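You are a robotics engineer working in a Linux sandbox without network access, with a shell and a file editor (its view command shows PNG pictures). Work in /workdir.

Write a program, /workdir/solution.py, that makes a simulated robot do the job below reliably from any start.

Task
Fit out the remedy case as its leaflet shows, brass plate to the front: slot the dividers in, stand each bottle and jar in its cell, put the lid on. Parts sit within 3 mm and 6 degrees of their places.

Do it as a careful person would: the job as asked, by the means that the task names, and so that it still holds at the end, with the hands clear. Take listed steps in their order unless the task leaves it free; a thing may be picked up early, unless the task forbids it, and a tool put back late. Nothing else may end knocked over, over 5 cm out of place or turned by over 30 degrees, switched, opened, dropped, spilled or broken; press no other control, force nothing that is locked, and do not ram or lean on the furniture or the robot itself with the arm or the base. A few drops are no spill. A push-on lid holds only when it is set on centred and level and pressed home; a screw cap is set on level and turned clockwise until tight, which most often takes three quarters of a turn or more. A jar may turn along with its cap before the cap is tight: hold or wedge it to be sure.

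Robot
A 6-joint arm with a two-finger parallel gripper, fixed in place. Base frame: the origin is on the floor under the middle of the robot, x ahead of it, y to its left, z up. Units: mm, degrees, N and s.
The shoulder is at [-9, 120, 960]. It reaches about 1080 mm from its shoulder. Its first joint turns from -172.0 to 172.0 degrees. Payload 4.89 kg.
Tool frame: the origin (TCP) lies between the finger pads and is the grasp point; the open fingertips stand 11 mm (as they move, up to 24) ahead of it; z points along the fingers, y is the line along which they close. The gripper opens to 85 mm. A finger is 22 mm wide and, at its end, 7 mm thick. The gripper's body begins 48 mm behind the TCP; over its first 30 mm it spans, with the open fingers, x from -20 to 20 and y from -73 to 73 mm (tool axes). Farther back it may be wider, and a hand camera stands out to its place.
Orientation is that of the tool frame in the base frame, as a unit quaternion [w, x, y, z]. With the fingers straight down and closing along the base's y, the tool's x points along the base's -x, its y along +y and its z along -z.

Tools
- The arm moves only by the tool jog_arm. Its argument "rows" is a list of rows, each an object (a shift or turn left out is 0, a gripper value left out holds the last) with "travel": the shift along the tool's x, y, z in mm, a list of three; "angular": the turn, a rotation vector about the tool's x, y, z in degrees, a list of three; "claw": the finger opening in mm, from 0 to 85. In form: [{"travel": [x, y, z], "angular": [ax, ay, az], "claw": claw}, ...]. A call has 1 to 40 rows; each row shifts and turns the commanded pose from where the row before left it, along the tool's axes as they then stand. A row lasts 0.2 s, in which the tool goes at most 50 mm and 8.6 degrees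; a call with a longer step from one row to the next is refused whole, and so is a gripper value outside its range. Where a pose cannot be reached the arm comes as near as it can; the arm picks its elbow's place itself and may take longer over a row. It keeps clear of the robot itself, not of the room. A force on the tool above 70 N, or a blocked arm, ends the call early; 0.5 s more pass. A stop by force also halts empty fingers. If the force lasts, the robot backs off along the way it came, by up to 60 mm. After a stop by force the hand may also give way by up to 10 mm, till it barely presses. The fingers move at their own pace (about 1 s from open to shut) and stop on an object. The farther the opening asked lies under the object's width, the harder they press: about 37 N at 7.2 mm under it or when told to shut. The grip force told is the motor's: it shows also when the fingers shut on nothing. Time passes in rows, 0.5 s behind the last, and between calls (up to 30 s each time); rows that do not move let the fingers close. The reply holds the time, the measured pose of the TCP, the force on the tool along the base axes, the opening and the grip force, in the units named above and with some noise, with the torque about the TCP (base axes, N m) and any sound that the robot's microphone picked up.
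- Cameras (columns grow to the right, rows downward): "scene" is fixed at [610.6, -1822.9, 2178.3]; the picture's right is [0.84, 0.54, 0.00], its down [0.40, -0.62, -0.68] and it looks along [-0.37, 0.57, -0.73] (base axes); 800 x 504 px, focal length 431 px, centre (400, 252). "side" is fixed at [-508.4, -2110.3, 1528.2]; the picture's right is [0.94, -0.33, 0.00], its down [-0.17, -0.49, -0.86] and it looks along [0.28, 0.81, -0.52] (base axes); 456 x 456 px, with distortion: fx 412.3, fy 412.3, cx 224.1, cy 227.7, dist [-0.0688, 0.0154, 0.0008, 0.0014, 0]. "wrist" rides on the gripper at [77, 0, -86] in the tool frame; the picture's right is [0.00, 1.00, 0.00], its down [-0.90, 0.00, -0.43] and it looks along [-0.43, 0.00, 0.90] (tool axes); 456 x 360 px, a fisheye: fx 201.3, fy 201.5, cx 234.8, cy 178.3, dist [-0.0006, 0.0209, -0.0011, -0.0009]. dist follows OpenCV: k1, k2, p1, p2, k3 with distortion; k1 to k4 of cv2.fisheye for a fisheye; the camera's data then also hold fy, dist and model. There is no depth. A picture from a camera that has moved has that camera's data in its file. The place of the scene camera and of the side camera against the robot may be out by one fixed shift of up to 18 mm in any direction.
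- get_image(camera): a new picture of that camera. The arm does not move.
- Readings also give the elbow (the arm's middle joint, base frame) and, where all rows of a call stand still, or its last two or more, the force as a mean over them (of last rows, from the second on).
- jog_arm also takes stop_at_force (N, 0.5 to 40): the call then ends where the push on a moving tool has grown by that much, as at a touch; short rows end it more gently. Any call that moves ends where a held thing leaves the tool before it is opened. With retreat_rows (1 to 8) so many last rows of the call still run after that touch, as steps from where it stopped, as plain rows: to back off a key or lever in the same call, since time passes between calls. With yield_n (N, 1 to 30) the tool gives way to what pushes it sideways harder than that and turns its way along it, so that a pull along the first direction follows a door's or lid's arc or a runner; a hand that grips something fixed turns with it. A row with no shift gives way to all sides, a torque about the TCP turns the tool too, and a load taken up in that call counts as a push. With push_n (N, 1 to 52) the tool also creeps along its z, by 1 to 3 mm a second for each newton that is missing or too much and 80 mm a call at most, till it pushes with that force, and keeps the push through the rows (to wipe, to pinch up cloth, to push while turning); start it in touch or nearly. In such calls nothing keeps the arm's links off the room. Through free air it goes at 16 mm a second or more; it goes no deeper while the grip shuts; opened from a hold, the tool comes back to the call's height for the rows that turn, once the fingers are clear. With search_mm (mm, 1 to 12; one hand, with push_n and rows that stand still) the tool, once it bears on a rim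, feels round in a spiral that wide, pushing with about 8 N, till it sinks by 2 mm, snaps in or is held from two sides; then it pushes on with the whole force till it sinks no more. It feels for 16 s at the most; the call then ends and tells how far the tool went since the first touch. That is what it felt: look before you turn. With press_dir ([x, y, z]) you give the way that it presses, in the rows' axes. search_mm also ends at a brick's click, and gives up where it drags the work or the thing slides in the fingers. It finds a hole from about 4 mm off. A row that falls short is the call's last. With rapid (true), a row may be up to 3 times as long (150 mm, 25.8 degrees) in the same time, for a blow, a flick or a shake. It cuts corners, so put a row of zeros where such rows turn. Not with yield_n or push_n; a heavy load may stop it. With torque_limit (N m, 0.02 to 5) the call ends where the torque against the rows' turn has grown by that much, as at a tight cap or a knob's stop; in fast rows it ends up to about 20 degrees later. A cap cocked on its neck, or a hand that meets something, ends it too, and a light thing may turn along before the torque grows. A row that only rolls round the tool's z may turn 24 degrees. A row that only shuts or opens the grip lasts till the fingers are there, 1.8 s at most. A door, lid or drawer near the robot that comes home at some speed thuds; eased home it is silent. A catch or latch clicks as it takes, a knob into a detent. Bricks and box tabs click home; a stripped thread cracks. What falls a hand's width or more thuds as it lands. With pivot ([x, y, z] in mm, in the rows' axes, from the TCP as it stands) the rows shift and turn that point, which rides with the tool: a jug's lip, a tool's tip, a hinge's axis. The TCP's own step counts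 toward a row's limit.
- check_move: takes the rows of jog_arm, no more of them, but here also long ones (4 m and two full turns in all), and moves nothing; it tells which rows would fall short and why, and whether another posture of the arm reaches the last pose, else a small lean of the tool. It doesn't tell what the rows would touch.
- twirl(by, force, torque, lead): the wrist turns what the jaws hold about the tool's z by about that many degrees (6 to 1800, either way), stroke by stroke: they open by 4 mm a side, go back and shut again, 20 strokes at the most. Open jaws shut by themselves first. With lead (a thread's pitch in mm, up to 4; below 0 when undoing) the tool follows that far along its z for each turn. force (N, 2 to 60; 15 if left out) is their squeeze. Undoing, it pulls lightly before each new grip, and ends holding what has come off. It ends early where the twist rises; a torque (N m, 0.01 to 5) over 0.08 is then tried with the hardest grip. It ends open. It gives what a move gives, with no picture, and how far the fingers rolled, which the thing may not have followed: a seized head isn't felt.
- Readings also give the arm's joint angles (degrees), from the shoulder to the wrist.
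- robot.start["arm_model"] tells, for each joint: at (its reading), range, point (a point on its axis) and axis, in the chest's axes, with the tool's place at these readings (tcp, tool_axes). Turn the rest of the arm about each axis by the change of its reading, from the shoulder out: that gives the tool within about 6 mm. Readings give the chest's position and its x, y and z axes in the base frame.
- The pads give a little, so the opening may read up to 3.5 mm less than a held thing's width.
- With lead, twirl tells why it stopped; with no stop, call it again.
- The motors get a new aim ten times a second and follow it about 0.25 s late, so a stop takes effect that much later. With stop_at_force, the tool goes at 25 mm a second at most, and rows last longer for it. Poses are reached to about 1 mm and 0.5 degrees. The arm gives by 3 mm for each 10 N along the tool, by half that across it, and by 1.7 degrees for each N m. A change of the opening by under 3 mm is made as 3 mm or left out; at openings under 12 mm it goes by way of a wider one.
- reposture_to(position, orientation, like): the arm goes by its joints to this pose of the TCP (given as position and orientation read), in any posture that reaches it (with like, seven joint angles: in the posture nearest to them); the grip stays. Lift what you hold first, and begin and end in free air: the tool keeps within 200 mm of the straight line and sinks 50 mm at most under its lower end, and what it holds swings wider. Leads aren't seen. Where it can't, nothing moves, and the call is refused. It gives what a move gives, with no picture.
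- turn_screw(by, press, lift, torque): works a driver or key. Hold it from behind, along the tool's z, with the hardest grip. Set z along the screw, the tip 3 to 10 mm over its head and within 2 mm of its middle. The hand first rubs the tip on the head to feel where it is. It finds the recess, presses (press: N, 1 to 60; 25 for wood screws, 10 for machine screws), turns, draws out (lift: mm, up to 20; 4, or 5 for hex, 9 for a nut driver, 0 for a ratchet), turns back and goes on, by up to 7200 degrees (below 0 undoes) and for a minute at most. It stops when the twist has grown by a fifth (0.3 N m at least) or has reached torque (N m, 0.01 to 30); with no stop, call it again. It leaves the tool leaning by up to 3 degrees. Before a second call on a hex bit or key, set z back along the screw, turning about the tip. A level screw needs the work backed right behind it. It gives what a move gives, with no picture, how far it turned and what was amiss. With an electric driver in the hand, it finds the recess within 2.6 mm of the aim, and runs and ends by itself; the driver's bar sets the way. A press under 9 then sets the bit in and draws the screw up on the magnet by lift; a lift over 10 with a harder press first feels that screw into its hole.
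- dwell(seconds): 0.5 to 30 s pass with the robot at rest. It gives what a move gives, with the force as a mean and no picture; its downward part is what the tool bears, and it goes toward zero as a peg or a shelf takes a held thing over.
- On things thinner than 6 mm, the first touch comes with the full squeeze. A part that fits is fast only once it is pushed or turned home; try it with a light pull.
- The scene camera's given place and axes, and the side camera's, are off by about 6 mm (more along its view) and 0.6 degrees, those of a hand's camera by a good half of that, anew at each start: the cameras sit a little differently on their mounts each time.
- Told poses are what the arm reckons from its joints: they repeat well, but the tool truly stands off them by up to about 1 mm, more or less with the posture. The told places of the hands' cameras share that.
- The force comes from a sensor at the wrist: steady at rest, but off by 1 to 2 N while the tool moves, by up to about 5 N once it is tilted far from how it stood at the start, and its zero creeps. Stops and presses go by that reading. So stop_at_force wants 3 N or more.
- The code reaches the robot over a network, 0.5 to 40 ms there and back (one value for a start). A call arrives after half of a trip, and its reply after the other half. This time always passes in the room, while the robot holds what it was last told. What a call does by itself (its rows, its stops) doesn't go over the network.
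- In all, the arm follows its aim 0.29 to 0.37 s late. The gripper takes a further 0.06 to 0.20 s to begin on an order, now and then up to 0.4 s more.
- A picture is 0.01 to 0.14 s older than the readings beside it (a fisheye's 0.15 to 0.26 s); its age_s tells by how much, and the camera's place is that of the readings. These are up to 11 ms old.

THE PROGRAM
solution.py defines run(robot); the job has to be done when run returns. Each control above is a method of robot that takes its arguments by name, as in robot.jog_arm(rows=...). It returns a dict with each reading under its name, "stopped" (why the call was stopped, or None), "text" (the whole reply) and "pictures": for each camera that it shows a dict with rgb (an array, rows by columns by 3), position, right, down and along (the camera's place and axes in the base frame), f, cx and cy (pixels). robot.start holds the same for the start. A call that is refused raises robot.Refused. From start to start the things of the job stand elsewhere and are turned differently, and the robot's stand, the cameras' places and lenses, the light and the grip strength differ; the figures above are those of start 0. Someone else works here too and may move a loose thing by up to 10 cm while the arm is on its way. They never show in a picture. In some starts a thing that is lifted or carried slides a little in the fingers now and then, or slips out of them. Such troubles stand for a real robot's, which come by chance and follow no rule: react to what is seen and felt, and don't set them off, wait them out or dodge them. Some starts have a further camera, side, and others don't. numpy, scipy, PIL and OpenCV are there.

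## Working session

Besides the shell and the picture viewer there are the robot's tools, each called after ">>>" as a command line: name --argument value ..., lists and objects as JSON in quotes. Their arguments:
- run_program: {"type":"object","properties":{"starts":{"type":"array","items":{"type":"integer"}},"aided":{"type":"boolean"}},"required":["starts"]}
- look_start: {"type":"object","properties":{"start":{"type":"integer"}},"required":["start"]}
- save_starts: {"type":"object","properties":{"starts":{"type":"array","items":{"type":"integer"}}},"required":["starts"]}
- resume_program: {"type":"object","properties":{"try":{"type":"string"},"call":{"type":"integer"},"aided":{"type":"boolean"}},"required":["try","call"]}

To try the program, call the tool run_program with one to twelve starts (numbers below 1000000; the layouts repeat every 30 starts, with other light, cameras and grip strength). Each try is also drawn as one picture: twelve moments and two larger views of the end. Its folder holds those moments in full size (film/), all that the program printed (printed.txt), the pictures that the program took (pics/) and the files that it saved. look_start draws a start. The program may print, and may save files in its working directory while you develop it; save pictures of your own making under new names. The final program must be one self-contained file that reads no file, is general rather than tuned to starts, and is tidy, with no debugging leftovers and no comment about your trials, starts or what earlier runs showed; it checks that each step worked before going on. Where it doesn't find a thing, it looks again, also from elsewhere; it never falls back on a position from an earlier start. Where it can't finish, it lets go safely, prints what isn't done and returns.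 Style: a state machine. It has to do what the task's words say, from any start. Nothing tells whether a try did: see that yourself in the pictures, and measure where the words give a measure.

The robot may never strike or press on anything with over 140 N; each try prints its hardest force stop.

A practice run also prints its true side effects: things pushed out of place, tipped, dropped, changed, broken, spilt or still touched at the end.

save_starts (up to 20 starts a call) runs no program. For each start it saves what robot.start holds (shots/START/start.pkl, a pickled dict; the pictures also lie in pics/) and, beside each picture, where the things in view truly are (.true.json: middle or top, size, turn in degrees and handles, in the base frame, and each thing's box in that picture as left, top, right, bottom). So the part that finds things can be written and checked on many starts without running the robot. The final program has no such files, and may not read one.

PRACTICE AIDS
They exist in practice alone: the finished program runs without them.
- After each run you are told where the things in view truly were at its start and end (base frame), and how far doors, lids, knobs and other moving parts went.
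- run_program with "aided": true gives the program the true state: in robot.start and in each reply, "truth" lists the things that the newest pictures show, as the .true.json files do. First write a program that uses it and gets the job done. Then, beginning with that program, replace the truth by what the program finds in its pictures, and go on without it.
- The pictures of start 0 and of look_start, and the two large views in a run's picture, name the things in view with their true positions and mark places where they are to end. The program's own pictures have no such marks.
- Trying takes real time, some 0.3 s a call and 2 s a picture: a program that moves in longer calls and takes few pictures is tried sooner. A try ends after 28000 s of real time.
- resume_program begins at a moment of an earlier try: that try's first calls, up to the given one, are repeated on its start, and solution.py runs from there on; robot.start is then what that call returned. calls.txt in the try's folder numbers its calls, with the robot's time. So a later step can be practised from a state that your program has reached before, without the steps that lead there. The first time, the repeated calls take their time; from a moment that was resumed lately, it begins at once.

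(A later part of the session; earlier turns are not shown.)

```bash
cd /workdir; cat src/f_stray.py
```

```text
# ---------------------------------------------------------------------------------- a divider astray

STAND_OFF = 45.0     # the hand comes up to a hold along its fingers, from this far back


class Ground:
    """Heights of the mat and of all that stands on it, on a grid of 1 mm."""
    SIZE = np.array([800, 1200])

    def __init__(self, middle, blocks):
        """Each block is given by its corners, the last at the level that it sets: a later block may cut into an earlier."""
        self.middle, self.blocks = middle, blocks
        self.to_grid = frame((*self.SIZE / 2, 0)) @ inv(middle)
        heights = np.full(self.SIZE[::-1], -MAT_HEIGHT, np.float32)
        for corners in blocks:
            corners = carry(self.to_grid, corners)
            cv2.fillConvexPoly(heights, cv2.convexHull(np.rint(corners[:, :2]).astype(np.int32)), corners[-1, 2])
        self.least, self.most = cv2.erode(heights, None, iterations=2), cv2.dilate(heights, None, iterations=2)

    @classmethod
    def round_case(cls, case, dividers, others):
        """The mat, the leaflet behind it, the case, the racks, their slots and grooves, and the other parts."""
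        blocks = [block(case @ frame((425 + rise, -115, rise + 40)), (200, 305), 0) for rise in range(0, 200, 25)]
        blocks += [block(raised(case, start), half, end - start) for half, start, end in
                   ((MAT_HALF, -MAT_HEIGHT, 0), (CASE_HALF, 0, CASE_SHOULDER), ((45, 105), CASE_SHOULDER, CASE_LIP),
                    ((41, 101), CASE_LIP, 51), ((38, 98), 51, CASE_FLOOR))]
        blocks += [block(rack.pose, rack.half, rack.height) for rack in {part.rack for part in dividers}]
        for part in dividers:
            depth, half = part.rack.height - origin(part.slot)[2], (part.half_length + 1, PLATE_HALF_THICK)
            blocks += [block(raised(part.rack.pose @ part.slot, depth), half, -depth), block(case @ part.goal, half, 0)]
        return cls(case, blocks + [carry(part.pose, corners) for part in others for corners in part.blocks()])

    def with_block(self, corners):
        return Ground(self.middle, self.blocks + [corners])

    def edges(self):
        """The edges of the blocks that are boxes."""
        boxes = [corners for corners in self.blocks if np.ptp(corners[:, 2]) > 1]
        return joined([line(box[i], box[i + step], Z, int(norm(box[i] - box[i + step])))
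                       for box, i, step in product(boxes, range(8), (1, 2, 4)) if not i & step])

    def clearance(self, points, at_best=False):
        """How far the lowest of the points is over the ground, at worst or at best."""
        local = carry(self.to_grid, points)
        column, row = np.moveaxis(np.clip(np.rint(local[..., :2]), 0, self.SIZE - 1).astype(int), -1, 0)
        return (local[..., 2] - (self.least if at_best else self.most)[row, column]).min(-1)


def change_map(before, after, level):
    """Where two pictures from the same place differ, from 0 to 1."""
    ground = np.mgrid[-150:151:50, -200:201:50, 0:1].reshape(3, -1).T + np.r_[origin(after.pose)[:2], level]
    warp, _ = cv2.findHomography(before.project(ground), after.project(ground))
    aligned = cv2.warpPerspective(before.rgb, warp, after.rgb.shape[1::-1], borderMode=cv2.BORDER_REPLICATE)
    shift, _ = cv2.phaseCorrelate(*(np.log(rgb[20:200, 100:360, 2]) for rgb in (aligned, after.rgb)),
                                  cv2.createHanningWindow((260, 180), cv2.CV_32F))
    if 1.0 < norm(shift) < 30.0:    # the mat has slid on the table
        aligned = ndimage.shift(aligned, (shift[1], shift[0], 0), order=1, mode='nearest')
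    old, new = (cv2.GaussianBlur(np.log(rgb), (0, 0), 1.0) for rgb in (aligned, after.rgb))
    new -= np.median((new - old)[60:240, 100:360], axis=(0, 1))
    slack = 0.4 * (cv2.dilate(old, None) - cv2.erode(old, None))
    change = np.maximum(abs(new - old) - slack, 0).max(-1)
    return change ** 2 / (change ** 2 + (2 * FAINT_EDGE) ** 2)


def trace(view, poses, edges):
    """For each pose, the pixels that edges fall on and which of twelve directions they run in."""
    pixels = view.project(carry_all(poses, edges.points))
    along = view.project(carry_all(poses, edges.points + edges.along)) - pixels
    return pixels, np.rint(np.arctan2(along[..., 1], along[..., 0]) * 12 / np.pi).astype(int) % 12


def edge_maps(view, blurs, known):
    """For each blur and direction, how much an edge stands out at each pixel. The known edges count for less."""
    down, right = np.gradient(cv2.GaussianBlur(np.log(view.rgb), (0, 0), 0.7), axis=(0, 1))
    strength = np.float32([edge_strength(np.cos(angle) * down - np.sin(angle) * right, None)
                           for angle in np.arange(12) * np.pi / 12])
    strength = np.maximum(strength - 1.5 * np.roll(strength, 6, axis=0), 0)
    pixels, direction = trace(view, np.eye(4)[None], known)
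    shown, taken = view.shows(pixels), np.zeros_like(strength)
    taken[(direction[shown], *np.rint(pixels[shown]).astype(int).T[::-1])] = 1
    strength *= (1 - 0.35 * ndimage.maximum_filter(taken, (3, 5, 5), mode='wrap')) / (strength + 0.7 * FAINT_EDGE)

    def blurred(width):
        return ndimage.gaussian_filter(strength, (0, width, width))
    return {blur: blurred(blur) - 0.6 * blurred(blur + 3) for blur in blurs}


def carry_all(poses, points):
    return points @ poses[:, :3, :3].transpose(0, 2, 1) + poses[:, None, :3, 3]


def read_off(view, image, pixels, *layer):
    """Values of a map that was made from a view; 0 where the view shows nothing."""
    shown = view.shows(pixels)
    column, row = np.moveaxis(np.rint(pixels * shown[..., None]).astype(int), -1, 0)
    return shown * image[(*layer, row, column)]


def toward(view, poses, middle):
    """For each pose of a part, the direction from its middle to the camera, in its own axes."""
    eye = carry_all(inv(poses), origin(view.pose)[None])[:, 0] - middle
    return eye / norm(eye, axis=1, keepdims=True)


class Hunt:
    """Finds a part that may lie anywhere and anyhow: tries many poses, and improves on the best ones."""
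    COARSE, MEDIUM, FINE = BLURS = (2.5, 1.2, 0.6)
    ATTITUDES: tuple    # for each way to lie: how widely yaw, pitch and roll are spread, and the roll in the middle
    RADIUS: float       # how far it is looked for from its last known place, till that has failed twice
    LEAST, SURE = 0.15, 0.45     # scores

    def __init__(self, part, others, ground, views, likely):
        self.part, self.ground, self.likely = part, ground, likely
        self.others = np.vstack([carry(other.pose, other.core) for other in others] + [np.zeros(3)])
        self.near, self.radius = carry(part.pose, part.middle), self.RADIUS if len(part.tried) < 2 else np.inf
        self.random = np.random.default_rng(part.hunts)
        self.pictures, self.wide_count = [(view, self.maps(view)) for view in views], len(views)
        spots = carry(ground.middle, lattice((-210, -500, -10), (230, 500, 110), 5.0))
        spots = spots[norm((spots - self.near)[:, :2], axis=1) < self.radius]
        spots = spots[ground.clearance(spots[:, None], at_best=True) > part.half.min() - 3]
        self.poses = self.guesses(spots[np.argsort(-self.promise(spots))[:2500]])

    def maps(self, view):
        return edge_maps(view, self.BLURS, self.ground.edges())

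    def guesses(self, spots):
        """Good poses near the likely ones and, in each attitude, on the ground at the spots."""
        scatter = [nudge(step) for step in self.random.normal(0, (6, 2, 4, 6, 5, 1), (1000, 6))]
        groups = [pose @ scatter for pose in self.likely]
        for spread, roll in self.ATTITUDES:
            angles = self.random.normal((heading(self.likely[0]), 0, roll), spread, (5000, 3))
            angles[::2, 0] += 180
            poses = np.tile(np.eye(4), (len(angles), 1, 1))
            poses[:, :3, :3] = Rotation.from_euler('ZYX', angles, degrees=True).as_matrix()
            poses[:, :3, 3] = self.random.choice(spots, len(poses))
            poses = poses @ frame(-self.part.middle)
            skins = carry_all(poses, self.part.skin)
            poses[:, 2, 3] -= np.clip(0, self.ground.clearance(skins), self.ground.clearance(skins, at_best=True)) - 1
            groups.append(poses)
        poses = np.vstack([self.climb(poses, (120, 5.0, 4, self.COARSE), (30, 3.0, 8, self.COARSE),
                                      (10, 2.0, 10, self.MEDIUM)) for poses in groups])
        return self.best(np.vstack([poses, poses @ frame(2 * self.part.middle, roll=180)]), self.MEDIUM)

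    def places(self):
        """The likeliest places, to be looked at from close by."""
        places = []
        for place in carry_all(self.poses, self.part.middle[None])[:, 0]:
            if norm((place - self.near)[:2]) < self.radius and all(norm(place - other) > 70 for other in places):
                places.append(place)
        return places[:2]

    def refine(self, place, views):
        """With views of a place from close by: the best score, and its pose."""
        self.pictures[self.wide_count:] = [(view, self.maps(view)) for view in views]
        poses = np.vstack([self.poses, self.guesses(self.random.normal(place, 30, (2500, 3)))])
        poses = self.climb(poses, (60, 2.0, 12, self.MEDIUM), (16, 1.0, 20, self.FINE), (4, 0.4, 20, self.FINE))
        return self.score(poses, self.FINE)[0], poses[0]

    def best(self, poses, blur):
        """The poses from the best to the worst, without those that are much like a better one."""
        poses = poses[np.argsort(-self.score(poses, blur))]
        marks = carry_all(poses, self.part.landmarks).reshape(len(poses), -1)
        return poses[np.sort(np.unique(marks // (4 * blur), axis=0, return_index=True)[1])]

    def climb(self, poses, *stages):
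        """In each stage, keep so many poses and try steps of such a size on them. Gives the best pose first."""
        middle, half = self.part.middle, self.part.half
        for keep, size, rounds, blur in stages:
            poses = self.best(poses, blur)[:keep]
            for _ in range(rounds):
                steps = self.random.normal(0, size, (6 * len(poses), 6)) * self.random.integers(0, 2, (6 * len(poses), 6))
                steps[::6] = 0
                turns = Rotation.from_rotvec(steps[:, 3:] / np.maximum(np.roll(half, 1), np.roll(half, 2)))
                pivots = middle + self.random.uniform(-1, 1, (len(steps), 3)) * half
                tries = np.tile(np.eye(4), (len(steps), 1, 1))
                tries[:, :3, :3], tries[:, :3, 3] = turns.as_matrix(), steps[:, :3] + pivots - turns.apply(pivots)
                tries = np.repeat(poses, 6, axis=0) @ tries
                scores = self.score(tries, blur).reshape(-1, 6)
                poses = tries[scores.argmax(1) + 6 * np.arange(len(poses))][np.argsort(-scores.max(1))]
        return poses

    def score(self, poses, blur):
        """It lies steadily, within the radius, and not inside another part."""
        middles = carry_all(poses, self.part.middle[None])
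        overlap = np.maximum(1 - norm(middles - self.others, axis=2).min(1) / (16.5 + self.part.half.min()), 0)
        return self.steadiness(poses) - 0.6 * overlap - (norm((middles[:, 0] - self.near)[:, :2], axis=1) > self.radius)

    def steadiness(self, poses):
        """It neither sinks into the ground nor floats, and it is borne on all sides of its middle."""
        points = carry_all(poses, self.part.skin)
        gaps = self.ground.clearance(points[:, :, None])
        sunk, aloft = -self.ground.clearance(points, at_best=True) - 1.0, np.maximum(gaps.min(1) - 2.5, 0)
        outward = (points - carry_all(poses, self.part.middle[None])) @ circle(0, 1, 8).outward.T
        borne = (outward - 5 * np.maximum(gaps - aloft[:, None] - 3.5, 0)[..., None]).max(1).min(1)
        return -0.01 * (np.maximum(sunk, 0) + aloft + np.clip(-borne - 3, 0, 10))


class VesselHunt(Hunt):
    """A bottle or jar shows by its colour and its edges."""
    ATTITUDES = (((180, 2, 2), 0), ((180, 0, 2), 90), ((180, 0, 25), 90), ((180, 0, 180), 0))
    RADIUS = 200.0

    def __init__(self, part, others, ground, views):
        self.edges, self.patches = part.shape.side_edges(), part.shape.patches()
        super().__init__(part, others, ground, views, [part.pose, ground.middle @ part.goal])
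        self.wide_count = 0

    def maps(self, view):
        """Beside the edges, where the picture has the vessel's colour and where it is darker than round about."""
        miss, trust = hue_miss(view.rgb, self.part.colours[0])
        grey = np.log(view.rgb.mean(-1))
        shades = np.float32([(1 + trust) / 2 * np.exp(-(miss / 0.17) ** 2),
                             np.clip(ndimage.grey_closing(grey, 19) - grey, 0, 0.8)])
        return {blur: (edges, ndimage.gaussian_filter(shades, (0, blur + 0.5, blur + 0.5)))
                for blur, edges in super().maps(view).items()}

    def promise(self, spots):
        total, seen = 0.0, 0.0
        for view, maps in self.pictures:
            marks, pixels = np.tensordot((1.0, self.part.colours[0] == WHITE), maps[self.FINE][1], 1), view.project(spots)
            total += read_off(view, cv2.GaussianBlur(marks, (0, 0), 5) - cv2.GaussianBlur(marks, (0, 0), 15), pixels)
            seen += view.shows(pixels)
        return total / np.maximum(seen, 2) - (self.ground.clearance(spots[:, None]) > 45)

    def score(self, poses, blur):
        """Its edges and patches are turned toward each camera. Views from nearby count for more."""
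        points, facing, signs = self.patches
        total, seen = 0.0, 0.0
        for view, maps in self.pictures:
            eye = toward(view, poses, self.part.middle)
            turn = np.tile(np.eye(4), (len(poses), 1, 1))
            turn[:, :3, :3] = Rotation.from_rotvec(np.arctan2(eye[:, 1:2], eye[:, :1]) * Z).as_matrix()
            shown, eye = poses @ turn, np.einsum('nij,ni->nj', turn[:, :3, :3], eye)
            edge_map, shades = maps[blur]
            edges = read_off(view, edge_map, *trace(view, shown, self.edges)) * np.clip(2 * eye @ self.edges.outward.T, 0, 1)
            pixels = view.project(carry_all(shown, points))
            shading = sum(sign * read_off(view, shade, pixels) for sign, shade in zip(signs.T, shades))
            nearness = (300 / norm(poses[:, :3, 3] - origin(view.pose), axis=1)) ** 3
            total += nearness * (edges.mean(1) + np.mean(shading * np.clip(2 * eye @ facing.T - 0.4, 0, 1), 1))
            seen += nearness * view.shows(pixels).mean(1)
        return super().score(poses, blur) + total / np.maximum(seen, 1.0)


class DividerHunt(Hunt):
    """A divider is pale and thin. It shows by its edges, and by what has changed since it was picked up."""
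    ATTITUDES = (((6, 12, 4), 0), ((180, 3, 2), 0), ((180, 180, 5), 0), ((180, 180, 180), 0), ((180, 1, 1), 90),
                 ((6, 6, 90), 90))
    RADIUS = 140.0

    def __init__(self, part, others, ground, views, before):
        self.slot, left = part.rack.pose @ part.slot, part.left_at
        self.left_at = [] if left is None else [left @ frame(roll=roll) for roll in (0, 90, -90) if left[2, 2] > 0.9 or not roll]
        sides = plate_sides(part.half_length, part.notches, part.notch_span)
        self.edges = joined(sides)
        self.on_side = np.repeat(np.eye(len(sides)), [len(side.points) for side in sides], axis=0)
        self.changes, vacated = [], []
        for old, new in zip(before, views):
            change = change_map(old, new, origin(ground.middle)[2] + 25)
            pixels = new.project(carry(self.slot, lattice((-part.half[0] - 3, -4, 8), (part.half[0] + 3, 4, 42), 3.0)))
            vacated.extend(read_off(new, change, pixels)[new.shows(pixels)])
            cv2.fillConvexPoly(change, cv2.convexHull(np.rint(pixels).astype(np.int32)), 0.5)
            self.changes.append((new, {blur: cv2.GaussianBlur(change - 0.5, (0, 0), blur) for blur in self.BLURS}))
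        self.slot_odds = np.clip(0.62 - np.mean(vacated), 0.04, 0.3)
        super().__init__(part, others, ground, views, [self.slot, part.pose, *self.left_at[1:]])

    def promise(self, spots):
        change = sum(read_off(view, cv2.GaussianBlur(maps[self.FINE] + 0.4, (0, 0), 5), view.project(spots))
                     for view, maps in self.changes)
        return change - 9 * np.any(abs(carry(inv(self.ground.middle), spots)[:, :2] - (40, 120)) > (190, 280), axis=1)

    def score(self, poses, blur):
        return super().score(poses, blur) + self.likeliness(poses) + self.change_score(poses, blur) + self.edge_score(poses, blur)

    def likeliness(self, poses):
        """It tends to be in its slot, or where it was set down or fell over from there. It is seldom upside down."""
        middles, corners = carry_all(poses, PLATE_MIDDLE[None]), carry_all(inv(self.slot) @ poses, self.part.corners)

        def like(pose):
            return (norm(middles[:, 0] - carry(pose, PLATE_MIDDLE), axis=1) < 12) * (poses[:, :3, 1] @ pose[:3, 1]) ** 8

        over_slot = np.all(abs(corners[..., :2]) < (self.part.half_length + 20, 9), axis=(1, 2))
        total = self.slot_odds * over_slot * np.clip(1 - corners[..., 2].min(1) / 20, 0, 1)
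        total += 0.1 * np.minimum(poses[:, 2, 2], 0) - 0.06 * sum(map(like, self.part.tried))
        return total + 0.2 * sum(like(pose) * (poses[:, :3, 0] @ pose[:3, 0]) ** 8 for pose in self.left_at)

    def change_score(self, poses, blur):
        """How well it covers what has changed."""
        change, seen = 0.0, 0.0
        for view, maps in self.changes:
            pixels = view.project(carry_all(poses, self.part.face))
            change += (abs(toward(view, poses, PLATE_MIDDLE)[:, 1]) + 0.3) * read_off(view, maps[blur], pixels).mean(1)
            seen += view.shows(pixels).mean(1)
        return 0.35 * change / np.maximum(seen, 2)

    def edge_score(self, poses, blur):
        """How well all edges fit, with more weight on the two sides that fit worst."""
        edges, fits, weights, seen = self.edges, 0.0, 0.0, 0.0
        for view, maps in self.pictures:
            pixels, direction = trace(view, poses, edges)
            eye, shown = toward(view, poses, PLATE_MIDDLE), view.shows(pixels)
            in_sight = np.where(eye[:, 1:2] * edges.points[:, 1] > 0, 1, np.clip(1.3 * eye @ edges.outward.T, 0, 1))
            weight = shown * in_sight * (1.0001 - (eye @ edges.along.T) ** 2) ** 0.25 * 2 / len(edges.points)
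            fits += weight * read_off(view, maps[blur], pixels, direction) @ self.on_side
            weights, seen = weights + weight @ self.on_side, seen + shown.mean(1)
        worst = np.sort(fits / (weights + 0.02), axis=1)[:, :2]
        return np.sum(fits - 0.055 * weights, axis=1) / np.maximum(seen, len(self.pictures) - 2) + worst.sum(1) / 3


def bedded(divider, pose, ground):
    """The seen pose of a divider, laid on the ground: exactly flat if it is nearly so and nothing props it up."""
    normal, middle = pose[:3, 1] * np.sign(pose[2, 1]), carry(pose, PLATE_MIDDLE)
    flat = turned(pose, np.degrees(np.cross(normal, Z)), middle)
    inside = lattice((5 - divider.half_length, 0, 5), (divider.half_length - 5, 0, PLATE_HEIGHT - 5), 5.0)
    heights = ground.clearance(carry(flat, inside)[:, None])
    if normal[2] > 0.96 and np.ptp(heights) < 1.5 or normal[2] > 0.992:
        return raised(flat, np.clip(PLATE_HALF_THICK - np.median(heights), -3, 3))
    return raised(pose, np.clip(-ground.clearance(carry(pose, divider.corners), at_best=True), 0, 3))


@dataclass
class Hold:
    """A way to hold a divider: by its faces, pinched between two opposite edges, or with the fingertips alone."""
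    tool: np.ndarray     # in the divider's frame
    width: float
    opening: float
    cost: float
    bite: float = -1.0   # how far the fingertips go on once they have come down on something

    @property
    def by_faces(self):
        return 0 < self.width < PLATE_HEIGHT

    def fits(self, ground, pose, back=0.0):
        """Whether the hand has room, open and shut. In a pinch the fingertips may come down to the ground."""
        tool = pose @ self.tool @ frame(-(back or (0.0 if self.by_faces else 6.0)) * Z)
        openings = (self.opening,) if back else (self.opening, self.width + 2)
        return all(ground.clearance(carry(tool, hand_shape(opening))) > 2.5 for opening in openings)

    def before(self, pose):
        return pose @ self.tool @ frame(-STAND_OFF * Z)


def face_holds(half_length):
    for tilt, share, z, opening in product(range(-180, 180, 15), (0, -0.35, 0.35, -0.7, 0.7, -0.9, 0.9), (4, 12, 28, 36),
                                           (20.0, 12.0)):
        inset = min((1 - abs(share)) * half_length, z, PLATE_HEIGHT - z)
        cost = abs(share) + (12 - inset) / 8 + (20 - opening) / 4
        yield Hold(hand((share * half_length, 0, z), 0, tilt) @ frame(-12 * Z), 3.2, opening, cost)


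def pinches(square, width, opening, tilts, skews, cost):
    """Pinches like a square one: with the hand tilted, with one finger deeper, or with the corners of the fingertips."""
    for tilt, skew, corner in product(tilts, skews, (0, -9, 9)):
        deeper = 1.5 + abs(np.radians(skew)) * width / 2
        tool = square @ frame(pitch=-tilt, roll=skew) @ frame((corner, 0, deeper - tip(opening)))
        yield Hold(tool, width, opening, cost + abs(skew) / 3 + abs(corner) / 9 + abs(np.sin(np.radians(2 * tilt))))


@cache
def all_holds(half_length):
    holds, middle = list(face_holds(half_length)), PLATE_HEIGHT / 2
    for share in (0, -0.25, 0.25, -0.5, 0.5, -0.85, 0.85):
        if 2 * half_length < WIDEST:
            holds += pinches(hand((0, 0, middle * (1 + share)), 90), 2 * half_length, WIDEST, range(-180, 180, 15),
                             (0, -10, 10), 2 + 3 * share ** 2)
        for face, yaw, opening in product((-90, 90), (0, 180), (52.0, 46.0)):
            holds += pinches(frame((share * half_length, 0, middle), roll=face) @ hand((0, 0, 0), yaw), PLATE_HEIGHT, opening,
                             (0, -20, 20), range(-20, 21, 5), 3 * share ** 2 + (52 - opening) / 6)
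    room = (half_length + 1.0, 4.0, middle + 1.0)
    return [hold for hold in holds
            if not np.all(abs(carry(hold.tool, hand_shape(hold.opening)) - middle * Z) < room, axis=1).any()]


def plan_move(arm, ground, divider, holds, stances, either_way=True):
    """A hold that takes the divider from where it lies to one of the stances, which differ only in place and yaw.

    Its faces are alike, so it may count as lying either way round. Gives its pose as counted, the hold and the stance; or None.
    """
    with_divider = ground.with_block(carry(divider.pose, divider.corners))
    options = []
    for pose, hold in product((divider.pose, divider.pose @ frame(yaw=180))[:1 + either_way], holds):
        leans = np.array([lean(pose @ hold.tool), lean(stances[0] @ hold.tool)])
        if leans.max() < 68:
            options.append((hold.cost + np.sum((leans / 30) ** 2) + (twist(pose @ hold.tool) / 100) ** 2, pose, hold))
    refused = set()

    def reaches(tool, *way):
        attitude = np.rint(10 * tool[:3, :3]).astype(int).tobytes(), tuple(origin(tool) // 150)
        if attitude not in refused and not arm.route(*way):
            refused.add(attitude)
        return attitude not in refused

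    for _, pose, hold in sorted(options, key=first):
        if not (hold.fits(ground, pose) and hold.fits(ground, pose, 20.0) and hold.fits(with_divider, pose, STAND_OFF)):
            continue
        tool = pose @ hold.tool
        fetch = [hold.before(pose), hold.before(pose), tool @ frame(8 * Z), leant(tool, 1.1), raised(tool, HEADROOM + 20)]
        for stance in sorted(stances, key=lambda stance: twist(stance @ hold.tool)):
            goal = stance @ hold.tool
            back = leant(hold.before(stance), 1.1)
            if (hold.fits(ground, stance) and reaches(tool, *fetch)
                    and reaches(goal, *fetch, raised(goal, HEADROOM + 20), goal, back, raised(back, HEADROOM))):
                return pose, hold, stance
    return None


def pushes(half_length, under):
    """Holds with the shut fingers on the ground beside an edge, given a level frame on the ground under the middle."""
    for side, yaw, slope, roll in product(range(0, 360, 90), range(0, 360, 90), (0, 20), (0, -20, 20)):
        tool = frame(pitch=slope, roll=roll) @ hand((0, 0, 0), yaw)
        tips = carry(tool, block(frame(TIP * Z), (11, 7), 0))
        lowest = tips[tips[:, 2] < tips[:, 2].min() + 1]
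        back = lowest[:, 0].max() + 4.0 + (PLATE_HEIGHT / 2 if side % 180 else half_length)
        at = -np.array([back, lowest[:, 1].mean(), lowest[0, 2]])
        yield Hold(under @ frame(yaw=side) @ frame(at) @ tool, 0.0, 0.0, abs(roll) / 10)


def presses(level):
    """Holds with both fingertips on the upper face, given a level frame in the middle."""
    for yaw, tilt, opening in product(range(0, 360, 30), (0, 20, -20), (36.0, 16.0, 0.0)):
        if opening * abs(np.cos(np.radians(yaw))) < 20:
            tool = level @ hand(PLATE_HALF_THICK * Z, yaw, tilt) @ frame(-tip(opening) * Z)
            yield Hold(tool, 0.0, opening, (abs(tilt) - opening) / 10, bite=2.0)


def plan_slide(arm, ground, divider):
    """Like plan_move, for sliding a lying divider to a nearby place where it can be pinched.

    It is pushed by an edge or, where there is no room beside it, drawn along under the fingertips.
    """
    pose, half_length = divider.pose, divider.half_length
    centre = carry(pose, PLATE_MIDDLE)
    level = inv(pose) @ frame(centre, np.degrees(np.arctan2(pose[1, 0], pose[0, 0])))
    under = level @ frame((carry(pose, divider.corners)[:, 2].min() - centre[2]) * Z)
    grips = [hold for hold in all_holds(half_length) if not hold.by_faces and lean(pose @ hold.tool) < 45]
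    face = lattice((-half_length, 0, 0), (half_length, 0, PLATE_HEIGHT), 5.0)

    def slid(step, share):
        x, y, yaw = np.multiply(step, share)
        return frame(centre + ground.middle[:3, :3] @ (x, y, 0), yaw) @ frame(-centre) @ pose

    def room(pose):
        return ground.clearance(carry(pose, face), at_best=True)

    def goals(yaws):
        for step in sorted(product(range(-96, 97, 16), range(-64, 65, 16), yaws), key=norm)[1:]:
            way = [slid(step, share) for share in np.linspace(0, 1 + 10 / norm(step), 6)]
            if min(map(room, way)) > min(room(pose), 0) - 0.5 and any(hold.fits(ground, slid(step, 1)) for hold in grips):
                yield way[-1]

    def leads_to(goal, hold):
        wanted, pushed = carry(goal, PLATE_MIDDLE) - centre, centre - carry(pose @ hold.tool, TIP * Z)
        return hold.bite > 0 or wanted @ pushed > 0.85 * norm(wanted) * norm(pushed)

    for holds, yaws in ((list(pushes(half_length, under)), [0]), (list(presses(level)), range(-30, 31, 10))):
        for goal in islice(goals(yaws), 8):
            plan = plan_move(arm, ground, divider, [hold for hold in holds if leads_to(goal, hold)], [goal], either_way=False)
            if plan:
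                return plan
    return None
```

```bash
cd /workdir; cat src/g_job.py
```

```text
# -------------------------------------------------------------------------------------- state machine

WORK_AREA = frame((700, 100, 750))      # about the middle of the table's part that the arm reaches
MOST_SETBACKS, MOST_HUNTS = 10, 16      # for one part


class Job:
    """Each state is a method that does one step, checks it and gives the next state."""

    def __init__(self, robot):
        self.arm = Arm(robot)
        self.parts = all_parts()
        self.part = self.parts[0]
        self.case = None
        self.rim = None
        self.before = []        # views of the ground from before a divider was picked up
        self.grip = None        # pose of the tool in the part's frame
        self.held = None        # pose of the held part in the tool frame
        self.bend = 0.0         # how far the way up from the grip bends toward the robot
        self.misses = 0         # how often the held part has not gone in
        self.seat_gap = 0.0     # how far above its seat the part was let go

    def run(self):
        state = self.find_case
        while state:
            try:
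                state = state()
            except (Trouble, self.arm.robot.Refused) as trouble:
                state = self.after_trouble(state, trouble)

    def after_trouble(self, state, trouble):
        print(f'{self.part.name}: {trouble}')
        self.part.setbacks += 1
        if state == self.give_up:
            return self.report
        if isinstance(trouble, Dropped):
            self.hold(None)
        if self.part.setbacks > MOST_SETBACKS:
            return self.give_up
        if self.rim is None:
            return self.find_case
        if state == self.survey and self.part.setbacks < 4:
            return self.survey
        if self.held is not None:
            return self.put_down
        if isinstance(self.part, Divider):
            return self.start_over
        return {Missing: self.search, Stuck: self.take_out}.get(type(trouble), self.start_over)

    # ---- the case

    def find_case(self):
        """Find the case by its dots, and look at them from six sides to learn how the camera sits on the hand."""
        arm = self.arm
        for x, y in ((0, 0), (0, 300), (0, -300), (-200, 0)):
            view = arm.look(carry(WORK_AREA, (x - 80, y, 0)), 470.0, 0.0, opening=85.0)
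            guess, match = find_dots(view, WORK_AREA @ frame((x, y, 0)), (300, 480))
            if match > 0.6:
                break
        else:
            raise Missing('the case is not to be seen')
        views, poses = [], []
        for distance, yaw, tilt, roll in ((260, 0, 0, 0), (220, 0, -18, 0), (200, 0, 18, 0), (205, 90, 0, 0),
                                          (230, 0, 0, 20), (205, -90, 0, 0)):
            arm.table = origin(guess)[2] + (0 if poses else 10)
            view = arm.look(carry(guess, CASE_FLOOR * Z), distance, heading(guess) + yaw, tilt, roll)
            pose, _ = find_dots(view, guess, (40, 40))
            correction, share = fit([view], pose, lambda eye: DOTS, None, (4, 4, 12, 0, 0, 4))
            if share > 0.55:
                views.append(view)
                poses.append(pose @ correction)
                guess = poses[0]
        if len(views) < 5 or max(gap(pose, guess) for pose in poses) > 20:
            raise Missing('the dots in the case are not clear')
        self.case, arm.correction = calibrate(views, poses)
        arm.table = origin(self.case)[2]
        self.rim = Rim(self.views_of_case(CASE_SHOULDER, 185.0), self.case)
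        return self.survey

    def views_of_case(self, height, distance):
        return [self.arm.look(carry(self.case, (-5, y, height)), distance, heading(self.case)) for y in (70, -70)]

    def watch_case(self):
        """Measure the case, which is loose, from above both ends. Gives the two views."""
        for _ in range(4):
            views = self.views_of_case(CASE_SHOULDER, 185.0)
            correction, share = fit(views, self.case, CASE_OUTLINE, BRIGHTER, (6, 6, 0, 0, 0, 3))
            match, pose = max((self.rim.find(views, guess) for guess in (self.case, self.case @ correction)), key=first)
            if match < 0.55 and share < 0.45:
                share, pose = find_box(self.views_of_case(0.0, 380.0), CASE_HALF, CASE_SHOULDER, BRIGHTER, self.case,
                                       (110, 110), range(-45, 46, 3))
                self.case = pose if share > 0.3 else self.case
                continue
            before, self.case = self.case, pose if match >= 0.55 else self.case @ correction
            if gap(before, self.case) < 4.0:
                return views
        raise Trouble('the case is not to be seen')

    # ---- finding a part

    def survey(self):
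        """Look over all the parts."""
        self.survey_lid(wide=False)
        self.survey_vessels(wide=False)
        self.survey_racks(wide=False)
        return self.next_part

    def next_part(self):
        waiting = [part for part in self.parts if not part.done]
        if not waiting:
            return self.report
        self.part, self.before = waiting[0], []
        return self.search if self.part.pose is None else self.look_at_part()

    def start_over(self):
        """Free the hand and look again where the part was."""
        self.arm.grip(max(self.arm.opening, self.part.width + 8))
        self.arm.rise()
        in_doubt = self.part.pose is None or self.part.setbacks % 3 == 0 and not self.before
        return self.search if in_doubt else self.look_at_part()

    def look_at_part(self):
        """The state that looks at this kind of part, once its place is roughly known."""
        if isinstance(self.part, Divider):
            return self.hunt if self.before else self.record
        return self.locate

    def search(self):
        """Look over the part's usual place, and more widely if it is not there."""
        survey = {Vessel: self.survey_vessels, Lid: self.survey_lid}.get(type(self.part), self.survey_racks)
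        self.arm.rise()
        self.part.pose = None
        for wide in (False, True):
            survey(wide)
            if self.part.pose is not None:
                return self.look_at_part()
        raise Missing('it is not to be seen')

    def views_round(self, x, y, height):
        """Three views of a place beside the case, from other spots after each setback."""
        turn = frame((min(x, 20), y, 0), yaw=20 * self.part.setbacks)
        return [self.arm.look(carry(self.case @ turn, spot), height, heading(self.case))
                for spot in ((-35, -70, 0), (40, 0, 0), (-35, 70, 0))]

    def survey_racks(self, wide):
        dividers = [part for part in self.parts if isinstance(part, Divider) and not part.done]
        for rack in dict.fromkeys(part.rack for part in dividers):
            rack.pose = self.find_rack(rack, wide)
        for part in dividers:
            part.pose = None if part.rack.pose is None else part.rack.pose @ part.slot

    def find_rack(self, rack, wide):
        around = self.case @ frame(rack.usual)
        views = [self.arm.look(carry(around, (x, y, 0)), 360.0 if wide else 250.0, heading(self.case) + yaw)
                 for x, y, yaw in ((0, -60, -90), (-30, 0, 0 if rack.usual[0] < 80 else -90), (0, 60, -90))]
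        share, pose = find_box(views, rack.half, rack.height, BLUER, around, (130, 130) if wide else (25, 25),
                               range(-45, 46, 3) if wide else range(-9, 10, 3))
        return pose if share > 0.3 else None

    def survey_vessels(self, wide):
        """Find all bottles and jars that stand beside the case, and tell them apart by their colours."""
        waiting = [part for part in self.parts if isinstance(part, Vessel) and not part.done]
        places = [(-60, -255), (-70, 260)]
        if wide:
            places += [(-190, -255), (80, -255), (-60, -430), (-130, 0), (110, 0), (-190, 260), (80, 260), (-70, 430)]
        found = []
        for x, y in places:
            views = self.views_round(x, y, 310.0)
            for guess, _ in scan(views, circle(79.5 * Z, 10.2, 24), None, self.case @ frame((x, y, 0)), (135, 170),
                                 cell=1.5, count=16):
                correction, share = max((fit(views, guess, shape.outline, None, (5, 5, 0, 0, 0, 0))
                                         for shape in (BOTTLE, JAR)), key=lambda each: each[1])
                colours = vessel_colours(views, guess @ correction)
                costs = [colour_miss(colours, part.colours) + 0.5 * max(0.0, 0.55 - share) for part in waiting]
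                if np.any(abs(carry(inv(self.case), origin(guess))[:2]) > CASE_HALF):
                    found.append((np.array(costs), guess @ correction))
        distinct = []
        for costs, pose in sorted(found, key=lambda each: each[0].min()):
            if all(gap(pose, other) > 25 for _, other in distinct):
                distinct.append((costs, pose))
        costs = np.minimum([costs for costs, _ in distinct], 0.2)
        for place, number in zip(*linear_sum_assignment(costs)):
            waiting[number].pose = distinct[place][1] if costs[place, number] < 0.2 else None

    def survey_lid(self, wide):
        lid = self.parts[-1]
        for x, y in [(90, -255)] + wide * [(-80, -255), (60, -420), (-130, 0), (-80, 260)]:
            lid.pose = find_lid(self.views_round(x, y, 340.0), self.case @ frame((x, y, 0)), (120, 120))
            if lid.pose is not None:
                break

    def locate(self):
        """Measure a loose part from close by, go over it, and make sure that it is still there."""
        views = [self.part.look(self.arm)]
        self.measure(views)
        self.go_over()
        views.append(self.arm.picture())
        self.measure(views[1:])
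        self.measure(views)
        return self.pick

    def record(self):
        """Picture the ground between the case and the racks, so that a divider that falls there shows as a change."""
        self.before = [self.arm.look(carry(self.case, (x, y, 0)), 300.0, heading(self.case), tilt, opening=20.0)
                       for x, y, tilt in ((-20, -60, -10), (-30, 40, 12), (15, 150, -10), (30, 260, 12))]
        return self.approach

    def approach(self):
        self.go_over()
        return self.pick

    def go_over(self):
        """Choose a grip that is in reach, and go over it."""
        arm, part = self.arm, self.part
        others = [other.pose for other in self.parts
                  if isinstance(other, Vessel) and other is not part and other.pose is not None]
        for part.pose, self.grip in part.grips(others):
            way = self.way_to(part.pose @ self.grip)
            if way:
                break
        else:
            raise Trouble('it is out of reach')
        arm.move(*way, opening=part.approach_opening)
        if arm.move(self.over(part.pose @ self.grip), step=5.0, touch=6.0, rest=1):
            raise Missing('something is in the way over it')

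    def measure(self, views):
        pose = self.part.measure(views)
        if pose is None:
            raise Missing('it is not where it was')
        self.part.pose = pose

    def over(self, tool):
        """A gripping pose, raised till the fingertips are over the part."""
        return raised(tool, self.part.top(self.part.pose)[2] + 10 - carry(tool, HAND_CORNERS)[:, 2].min())

    def lift(self, tool):
        """The way up from a gripping pose. At the edge of the reach, it bends toward the robot once the part is free."""
        top = raised(tool, self.arm.table + HEADROOM - origin(self.part.pose)[2])
        return raised(tool, 30.0), drawn_back(top, self.bend)

    def way_to(self, tool):
        """A way to the place over a gripping pose, if that and the lift from it are in reach with a little to spare."""
        farther = drawn_back(tool, -3.0)
        for self.bend in (0.0, 15.0)[:1 + isinstance(self.part, Divider)]:
            way = self.arm.route(self.over(tool), farther, *self.lift(farther))
            if way:
                return way
        return None

    # ---- moving a part

    def hold(self, held):
        """Note how the part sits in the hand, or that it has left it."""
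        if held is None and self.held is not None:
            self.part.pose = self.arm.pose @ self.held
        self.held, self.part.left_at, self.arm.headroom = held, None, HEADROOM
        self.arm.load = np.zeros((0, 3)) if held is None else carry(held, self.part.corners)

    def shut_fingers(self, width, opening):
        """Shut the fingers toward an opening, on something of this width."""
        arm = self.arm
        before = arm.opening
        arm.grip(opening)
        found = arm.opening
        if not width - 2.0 - 0.03 * width < found < width + 2.0:
            arm.grip(before)
            raise Missing(f'the fingers shut to {found:.0f} mm')

    def pick(self):
        arm, part = self.arm, self.part
        tool = part.pose @ self.grip
        arm.move(self.over(tool))
        if arm.move(tool, step=5.0, touch=6.0):
            raise Trouble('the fingers met something on the way down')
        arm.settle(tool)
        free_force = arm.force
        self.shut_fingers(part.width, part.shut)
        self.hold(inv(self.grip))
        arm.ease(free_force)
        part.home, self.misses = arm.aim @ self.held, 0
        if isinstance(part, Divider):
            part.home = self.case @ frame((*FREE_SPOTS[0], 0), heading(part.goal))
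        out, top = self.lift(arm.aim)
        arm.move(out, step=7.5)
        arm.move(top, step=15.0)
        return self.insert

    def seat(self):
        """Where the held part belongs. A vessel is round: it goes in with the hand square to the case."""
        seat = self.case @ self.part.goal
        if isinstance(self.part, Vessel):
            seat = seat @ frame(yaw=-heading(self.grip))
        return seat

    def insert(self):
        """Carry the part over its seat, see how it sits in the fingers, and lower it till it bears."""
        arm, part = self.arm, self.part
        arm.travel(part.show_pose(self.seat()) @ inv(self.held), step=30.0, rest=1)
        if arm.opening < part.width - 2.0:
            raise Dropped('the fingers are empty')
        held = self.held @ part.measure_held(arm.picture(), arm.pose @ self.held)
        shift = ((0, 0), *part.second_tries)[self.misses]
        seat = self.seat() @ frame((*shift, 0))
        arm.travel(seat @ inv(held), step=20.0)
        seat = part.enter(arm, seat, held)
        if seat is not None and arm.move(raised(seat, -12.0) @ inv(held), step=2.5, touch=part.seating_force):
            self.seat_gap = origin(arm.pose @ held)[2] - origin(seat)[2]
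            if self.seat_gap < part.well_in:
                return self.release
        return self.draw_out

    def draw_out(self):
        """The part did not go in: lift it, make sure of the case and of the grip, and try again."""
        arm, part = self.arm, self.part
        print(f'{part.name}: it did not go in')
        arm.move(raised(arm.aim, 20.0), step=4.0)
        arm.rise()
        self.misses += 1
        if self.misses > len(part.second_tries):
            raise Trouble('it does not go in')
        if not isinstance(part, Lid):
            self.watch_case()
        return self.regrip if isinstance(part, Divider) else self.insert

    def set_down(self):
        """Lower the held part at its place beside the case, till it bears."""
        arm, tool = self.arm, self.part.home @ inv(self.held)
        arm.rise()
        arm.travel(tool, step=30.0, turn=6.0)
        if not arm.move(raised(tool, 15.0), step=5.0, touch=5.0):
            arm.move(raised(tool, -12.0), step=2.0, touch=4.0)

    def regrip(self):
        """Stand a divider on the mat between loose fingers, where it settles level, and take hold of it squarely."""
        arm, part = self.arm, self.part
        self.set_down()
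        arm.grip(part.width + 6)
        self.hold(None)
        self.grip = part.deep_grip(*part.grip_choices[0][:2])
        arm.move(part.home @ self.grip, step=2.5, turn=4.0, touch=6.0, rest=1)
        self.shut_fingers(part.width, part.shut)
        self.hold(inv(self.grip))
        arm.rise()
        return self.insert

    def put_down(self):
        """Set the held part down beside the case and let go of it."""
        arm, part = self.arm, self.part
        self.set_down()
        arm.grip(arm.opening + 10)
        self.hold(None)
        part.left_at = part.pose
        arm.keep_over(carry(part.pose, part.corners))
        arm.move(arm.aim @ frame(-STAND_OFF * Z), step=5.0)
        arm.rise()
        return self.look_at_part()

    def release(self):
        arm, part = self.arm, self.part
        arm.grip(part.width + 8)
        self.hold(None)
        arm.keep_over(carry(part.pose, part.corners))
        arm.rise()
        return self.verify

    def verify(self):
        """See that the part sits in its place."""
        arm, part = self.arm, self.part
        if isinstance(part, Lid):
            views = self.views_of_case(CASE_SHOULDER + LID_TOP, 200.0)
        else:
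            views = self.watch_case()
        part.pose = self.case @ part.goal
        part.done = abs(self.seat_gap) < 3.0 and part.seen_seated(views, part.pose)
        return self.next_part if part.done else self.press

    def press(self):
        """Where it is in doubt whether the part is home, press on it lightly and feel how high it stands."""
        arm, part = self.arm, self.part
        heights = []
        for point in part.press_points():
            tool = part.pose @ hand(point, -90 * isinstance(part, Lid)) @ frame(-TIP * Z)
            arm.travel(tool, opening=0.0)
            if not arm.move(raised(tool, -8.0), step=2.5, touch=7.0):
                raise Missing('it is not in its place')
            heights.append(origin(arm.pose)[2] - origin(tool)[2])
            arm.rise()
        part.done = max(heights) < 2.5
        if part.done:
            return self.next_part
        part.pose = raised(part.pose, np.mean(heights))
        raise Stuck('it stands too high')

    def take_out(self):
        """Take a part that has stuck out of the case again."""
        self.arm.travel(self.part.pose @ self.grip, opening=self.part.approach_opening)
        return self.pick

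    # ---- a divider astray

    def others(self):
        return [part for part in self.parts if part is not self.part and part.pose is not None]

    def measure_ground(self):
        """If the case has moved, the mat may have slid with all that stands on it."""
        case = self.case
        self.watch_case()
        if norm(difference(case, self.case) * (1, 1, 1, 0, 0, 4)) > 1.5:
            for rack in {part.rack for part in self.parts if isinstance(part, Divider)}:
                pose = self.find_rack(rack, wide=False)
                rack.pose = rack.pose if pose is None else pose
            for part in self.others():
                if part.done or isinstance(part, Divider):
                    part.pose = self.case @ part.goal if part.done else part.rack.pose @ part.slot
        return self.ground()

    def ground(self):
        dividers = [part for part in self.parts if isinstance(part, Divider) and part.rack.pose is not None]
        return Ground.round_case(self.case, dividers, self.others())

    def hunt(self):
        """Find the divider by what has changed, and see from four sides how it lies."""
        arm, part, after, found = self.arm, self.part, [], [(0.15, None)]
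        part.hunts += 1
        if part.hunts > MOST_HUNTS:
            return self.give_up
        ground = self.measure_ground()
        for view in self.before:
            arm.travel(view.tool, opening=20.0, rest=1)
            after.append(arm.picture())
        hunt = Hunt(part, [other for other in self.others() if isinstance(other, Divider)], ground, self.before, after)
        yaw = heading(self.case) + (0, 30, -30, 0)[len(part.tried) % 4]
        for place in hunt.places():
            if max(found, key=first)[0] < 0.45:
                found.append(hunt.refine(place, [arm.look(place, 215.0, yaw, tilt, roll)
                                                 for tilt, roll in ((24, 0), (0, 24), (-16, 0), (0, -24))]))
        pose = max(found, key=first)[1]
        part.tried.append(part.pose if pose is None else pose)
        if pose is None:
            raise Missing('it is not to be seen')
        part.pose = bedded(part, pose, ground)
        arm.keep_over(carry(part.pose, part.corners))
        return self.fetch

    def come_up(self, hold, short):
        """Go to a hold on the divider, to so far short of it."""
        arm, pose = self.arm, self.part.pose
        tool = pose @ hold.tool @ frame(-short * Z)
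        arm.travel(hold.before(pose), opening=hold.opening)
        if arm.move(hold.before(pose), step=5.0, touch=6.0) or arm.move(tool, step=2.5, touch=5.0):
            tool = arm.aim @ frame(-3.0 * Z)
            if norm(difference(tool, pose @ hold.tool)[:3]) > 13.0:
                raise Trouble('the fingers met something on the way to it')
            arm.move(tool)
        arm.settle(tool)

    def fetch(self):
        """Take hold of the divider so that it can be set down upright, or else in a way that is easier to go on from."""
        arm, part, ground = self.arm, self.part, self.ground()
        for stances in part.stances():
            plan = plan_move(arm, ground, part, all_holds(part.half_length), [self.case @ stance for stance in stances])
            if plan:
                break
        else:
            return self.slide
        part.pose, hold, part.home = plan
        self.come_up(hold, 0.0 if hold.by_faces else 7.0)
        if not hold.by_faces and arm.move(part.pose @ hold.tool @ frame(6.0 * Z), step=0.6, touch=4.0, rest=2):
            arm.move(arm.aim @ frame(hold.bite * Z))
        self.shut_fingers(hold.width, max(hold.width - 9.0, 0.0))
        self.hold(inv(arm.pose) @ part.pose)
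        part.tried, self.misses = [], 0
        arm.move(raised(arm.aim, 30.0), step=5.0)
        return self.regrip if hold.by_faces and min(part.pose[2, 2], part.home[2, 2]) > 0.9 else self.put_down

    def slide(self):
        """There is no room to take hold of the divider: slide it to where there is."""
        arm, part = self.arm, self.part
        plan = plan_slide(arm, self.ground(), part)
        if plan is None:
            raise Trouble('the fingers cannot get at it')
        part.pose, hold, goal = plan
        self.come_up(hold, 9.0)
        if not arm.move(part.pose @ hold.tool @ frame(12.0 * Z), step=1.0, touch=4.0, rest=2):
            raise Missing('there is nothing under the fingers')
        arm.move(arm.aim @ frame(hold.bite * Z), rest=2)
        arm.move(goal @ inv(part.pose) @ arm.aim, step=2.0, turn=2.0, touch=12.0)
        arm.move(arm.aim @ frame(-10.0 * Z))
        arm.rise()
        part.pose, part.tried = goal, part.tried[:-1]
        return self.hunt

    # ---- the end

    def give_up(self):
        if self.held is not None:
            self.put_down()
        self.arm.rise()
        return self.report

    def report(self):
        waiting = [part.name for part in self.parts if not part.done]
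        print('Not done: ' + ', '.join(waiting) if waiting else 'The case is fitted out and its lid is on.')


def run(robot):
    Job(robot).run()
```

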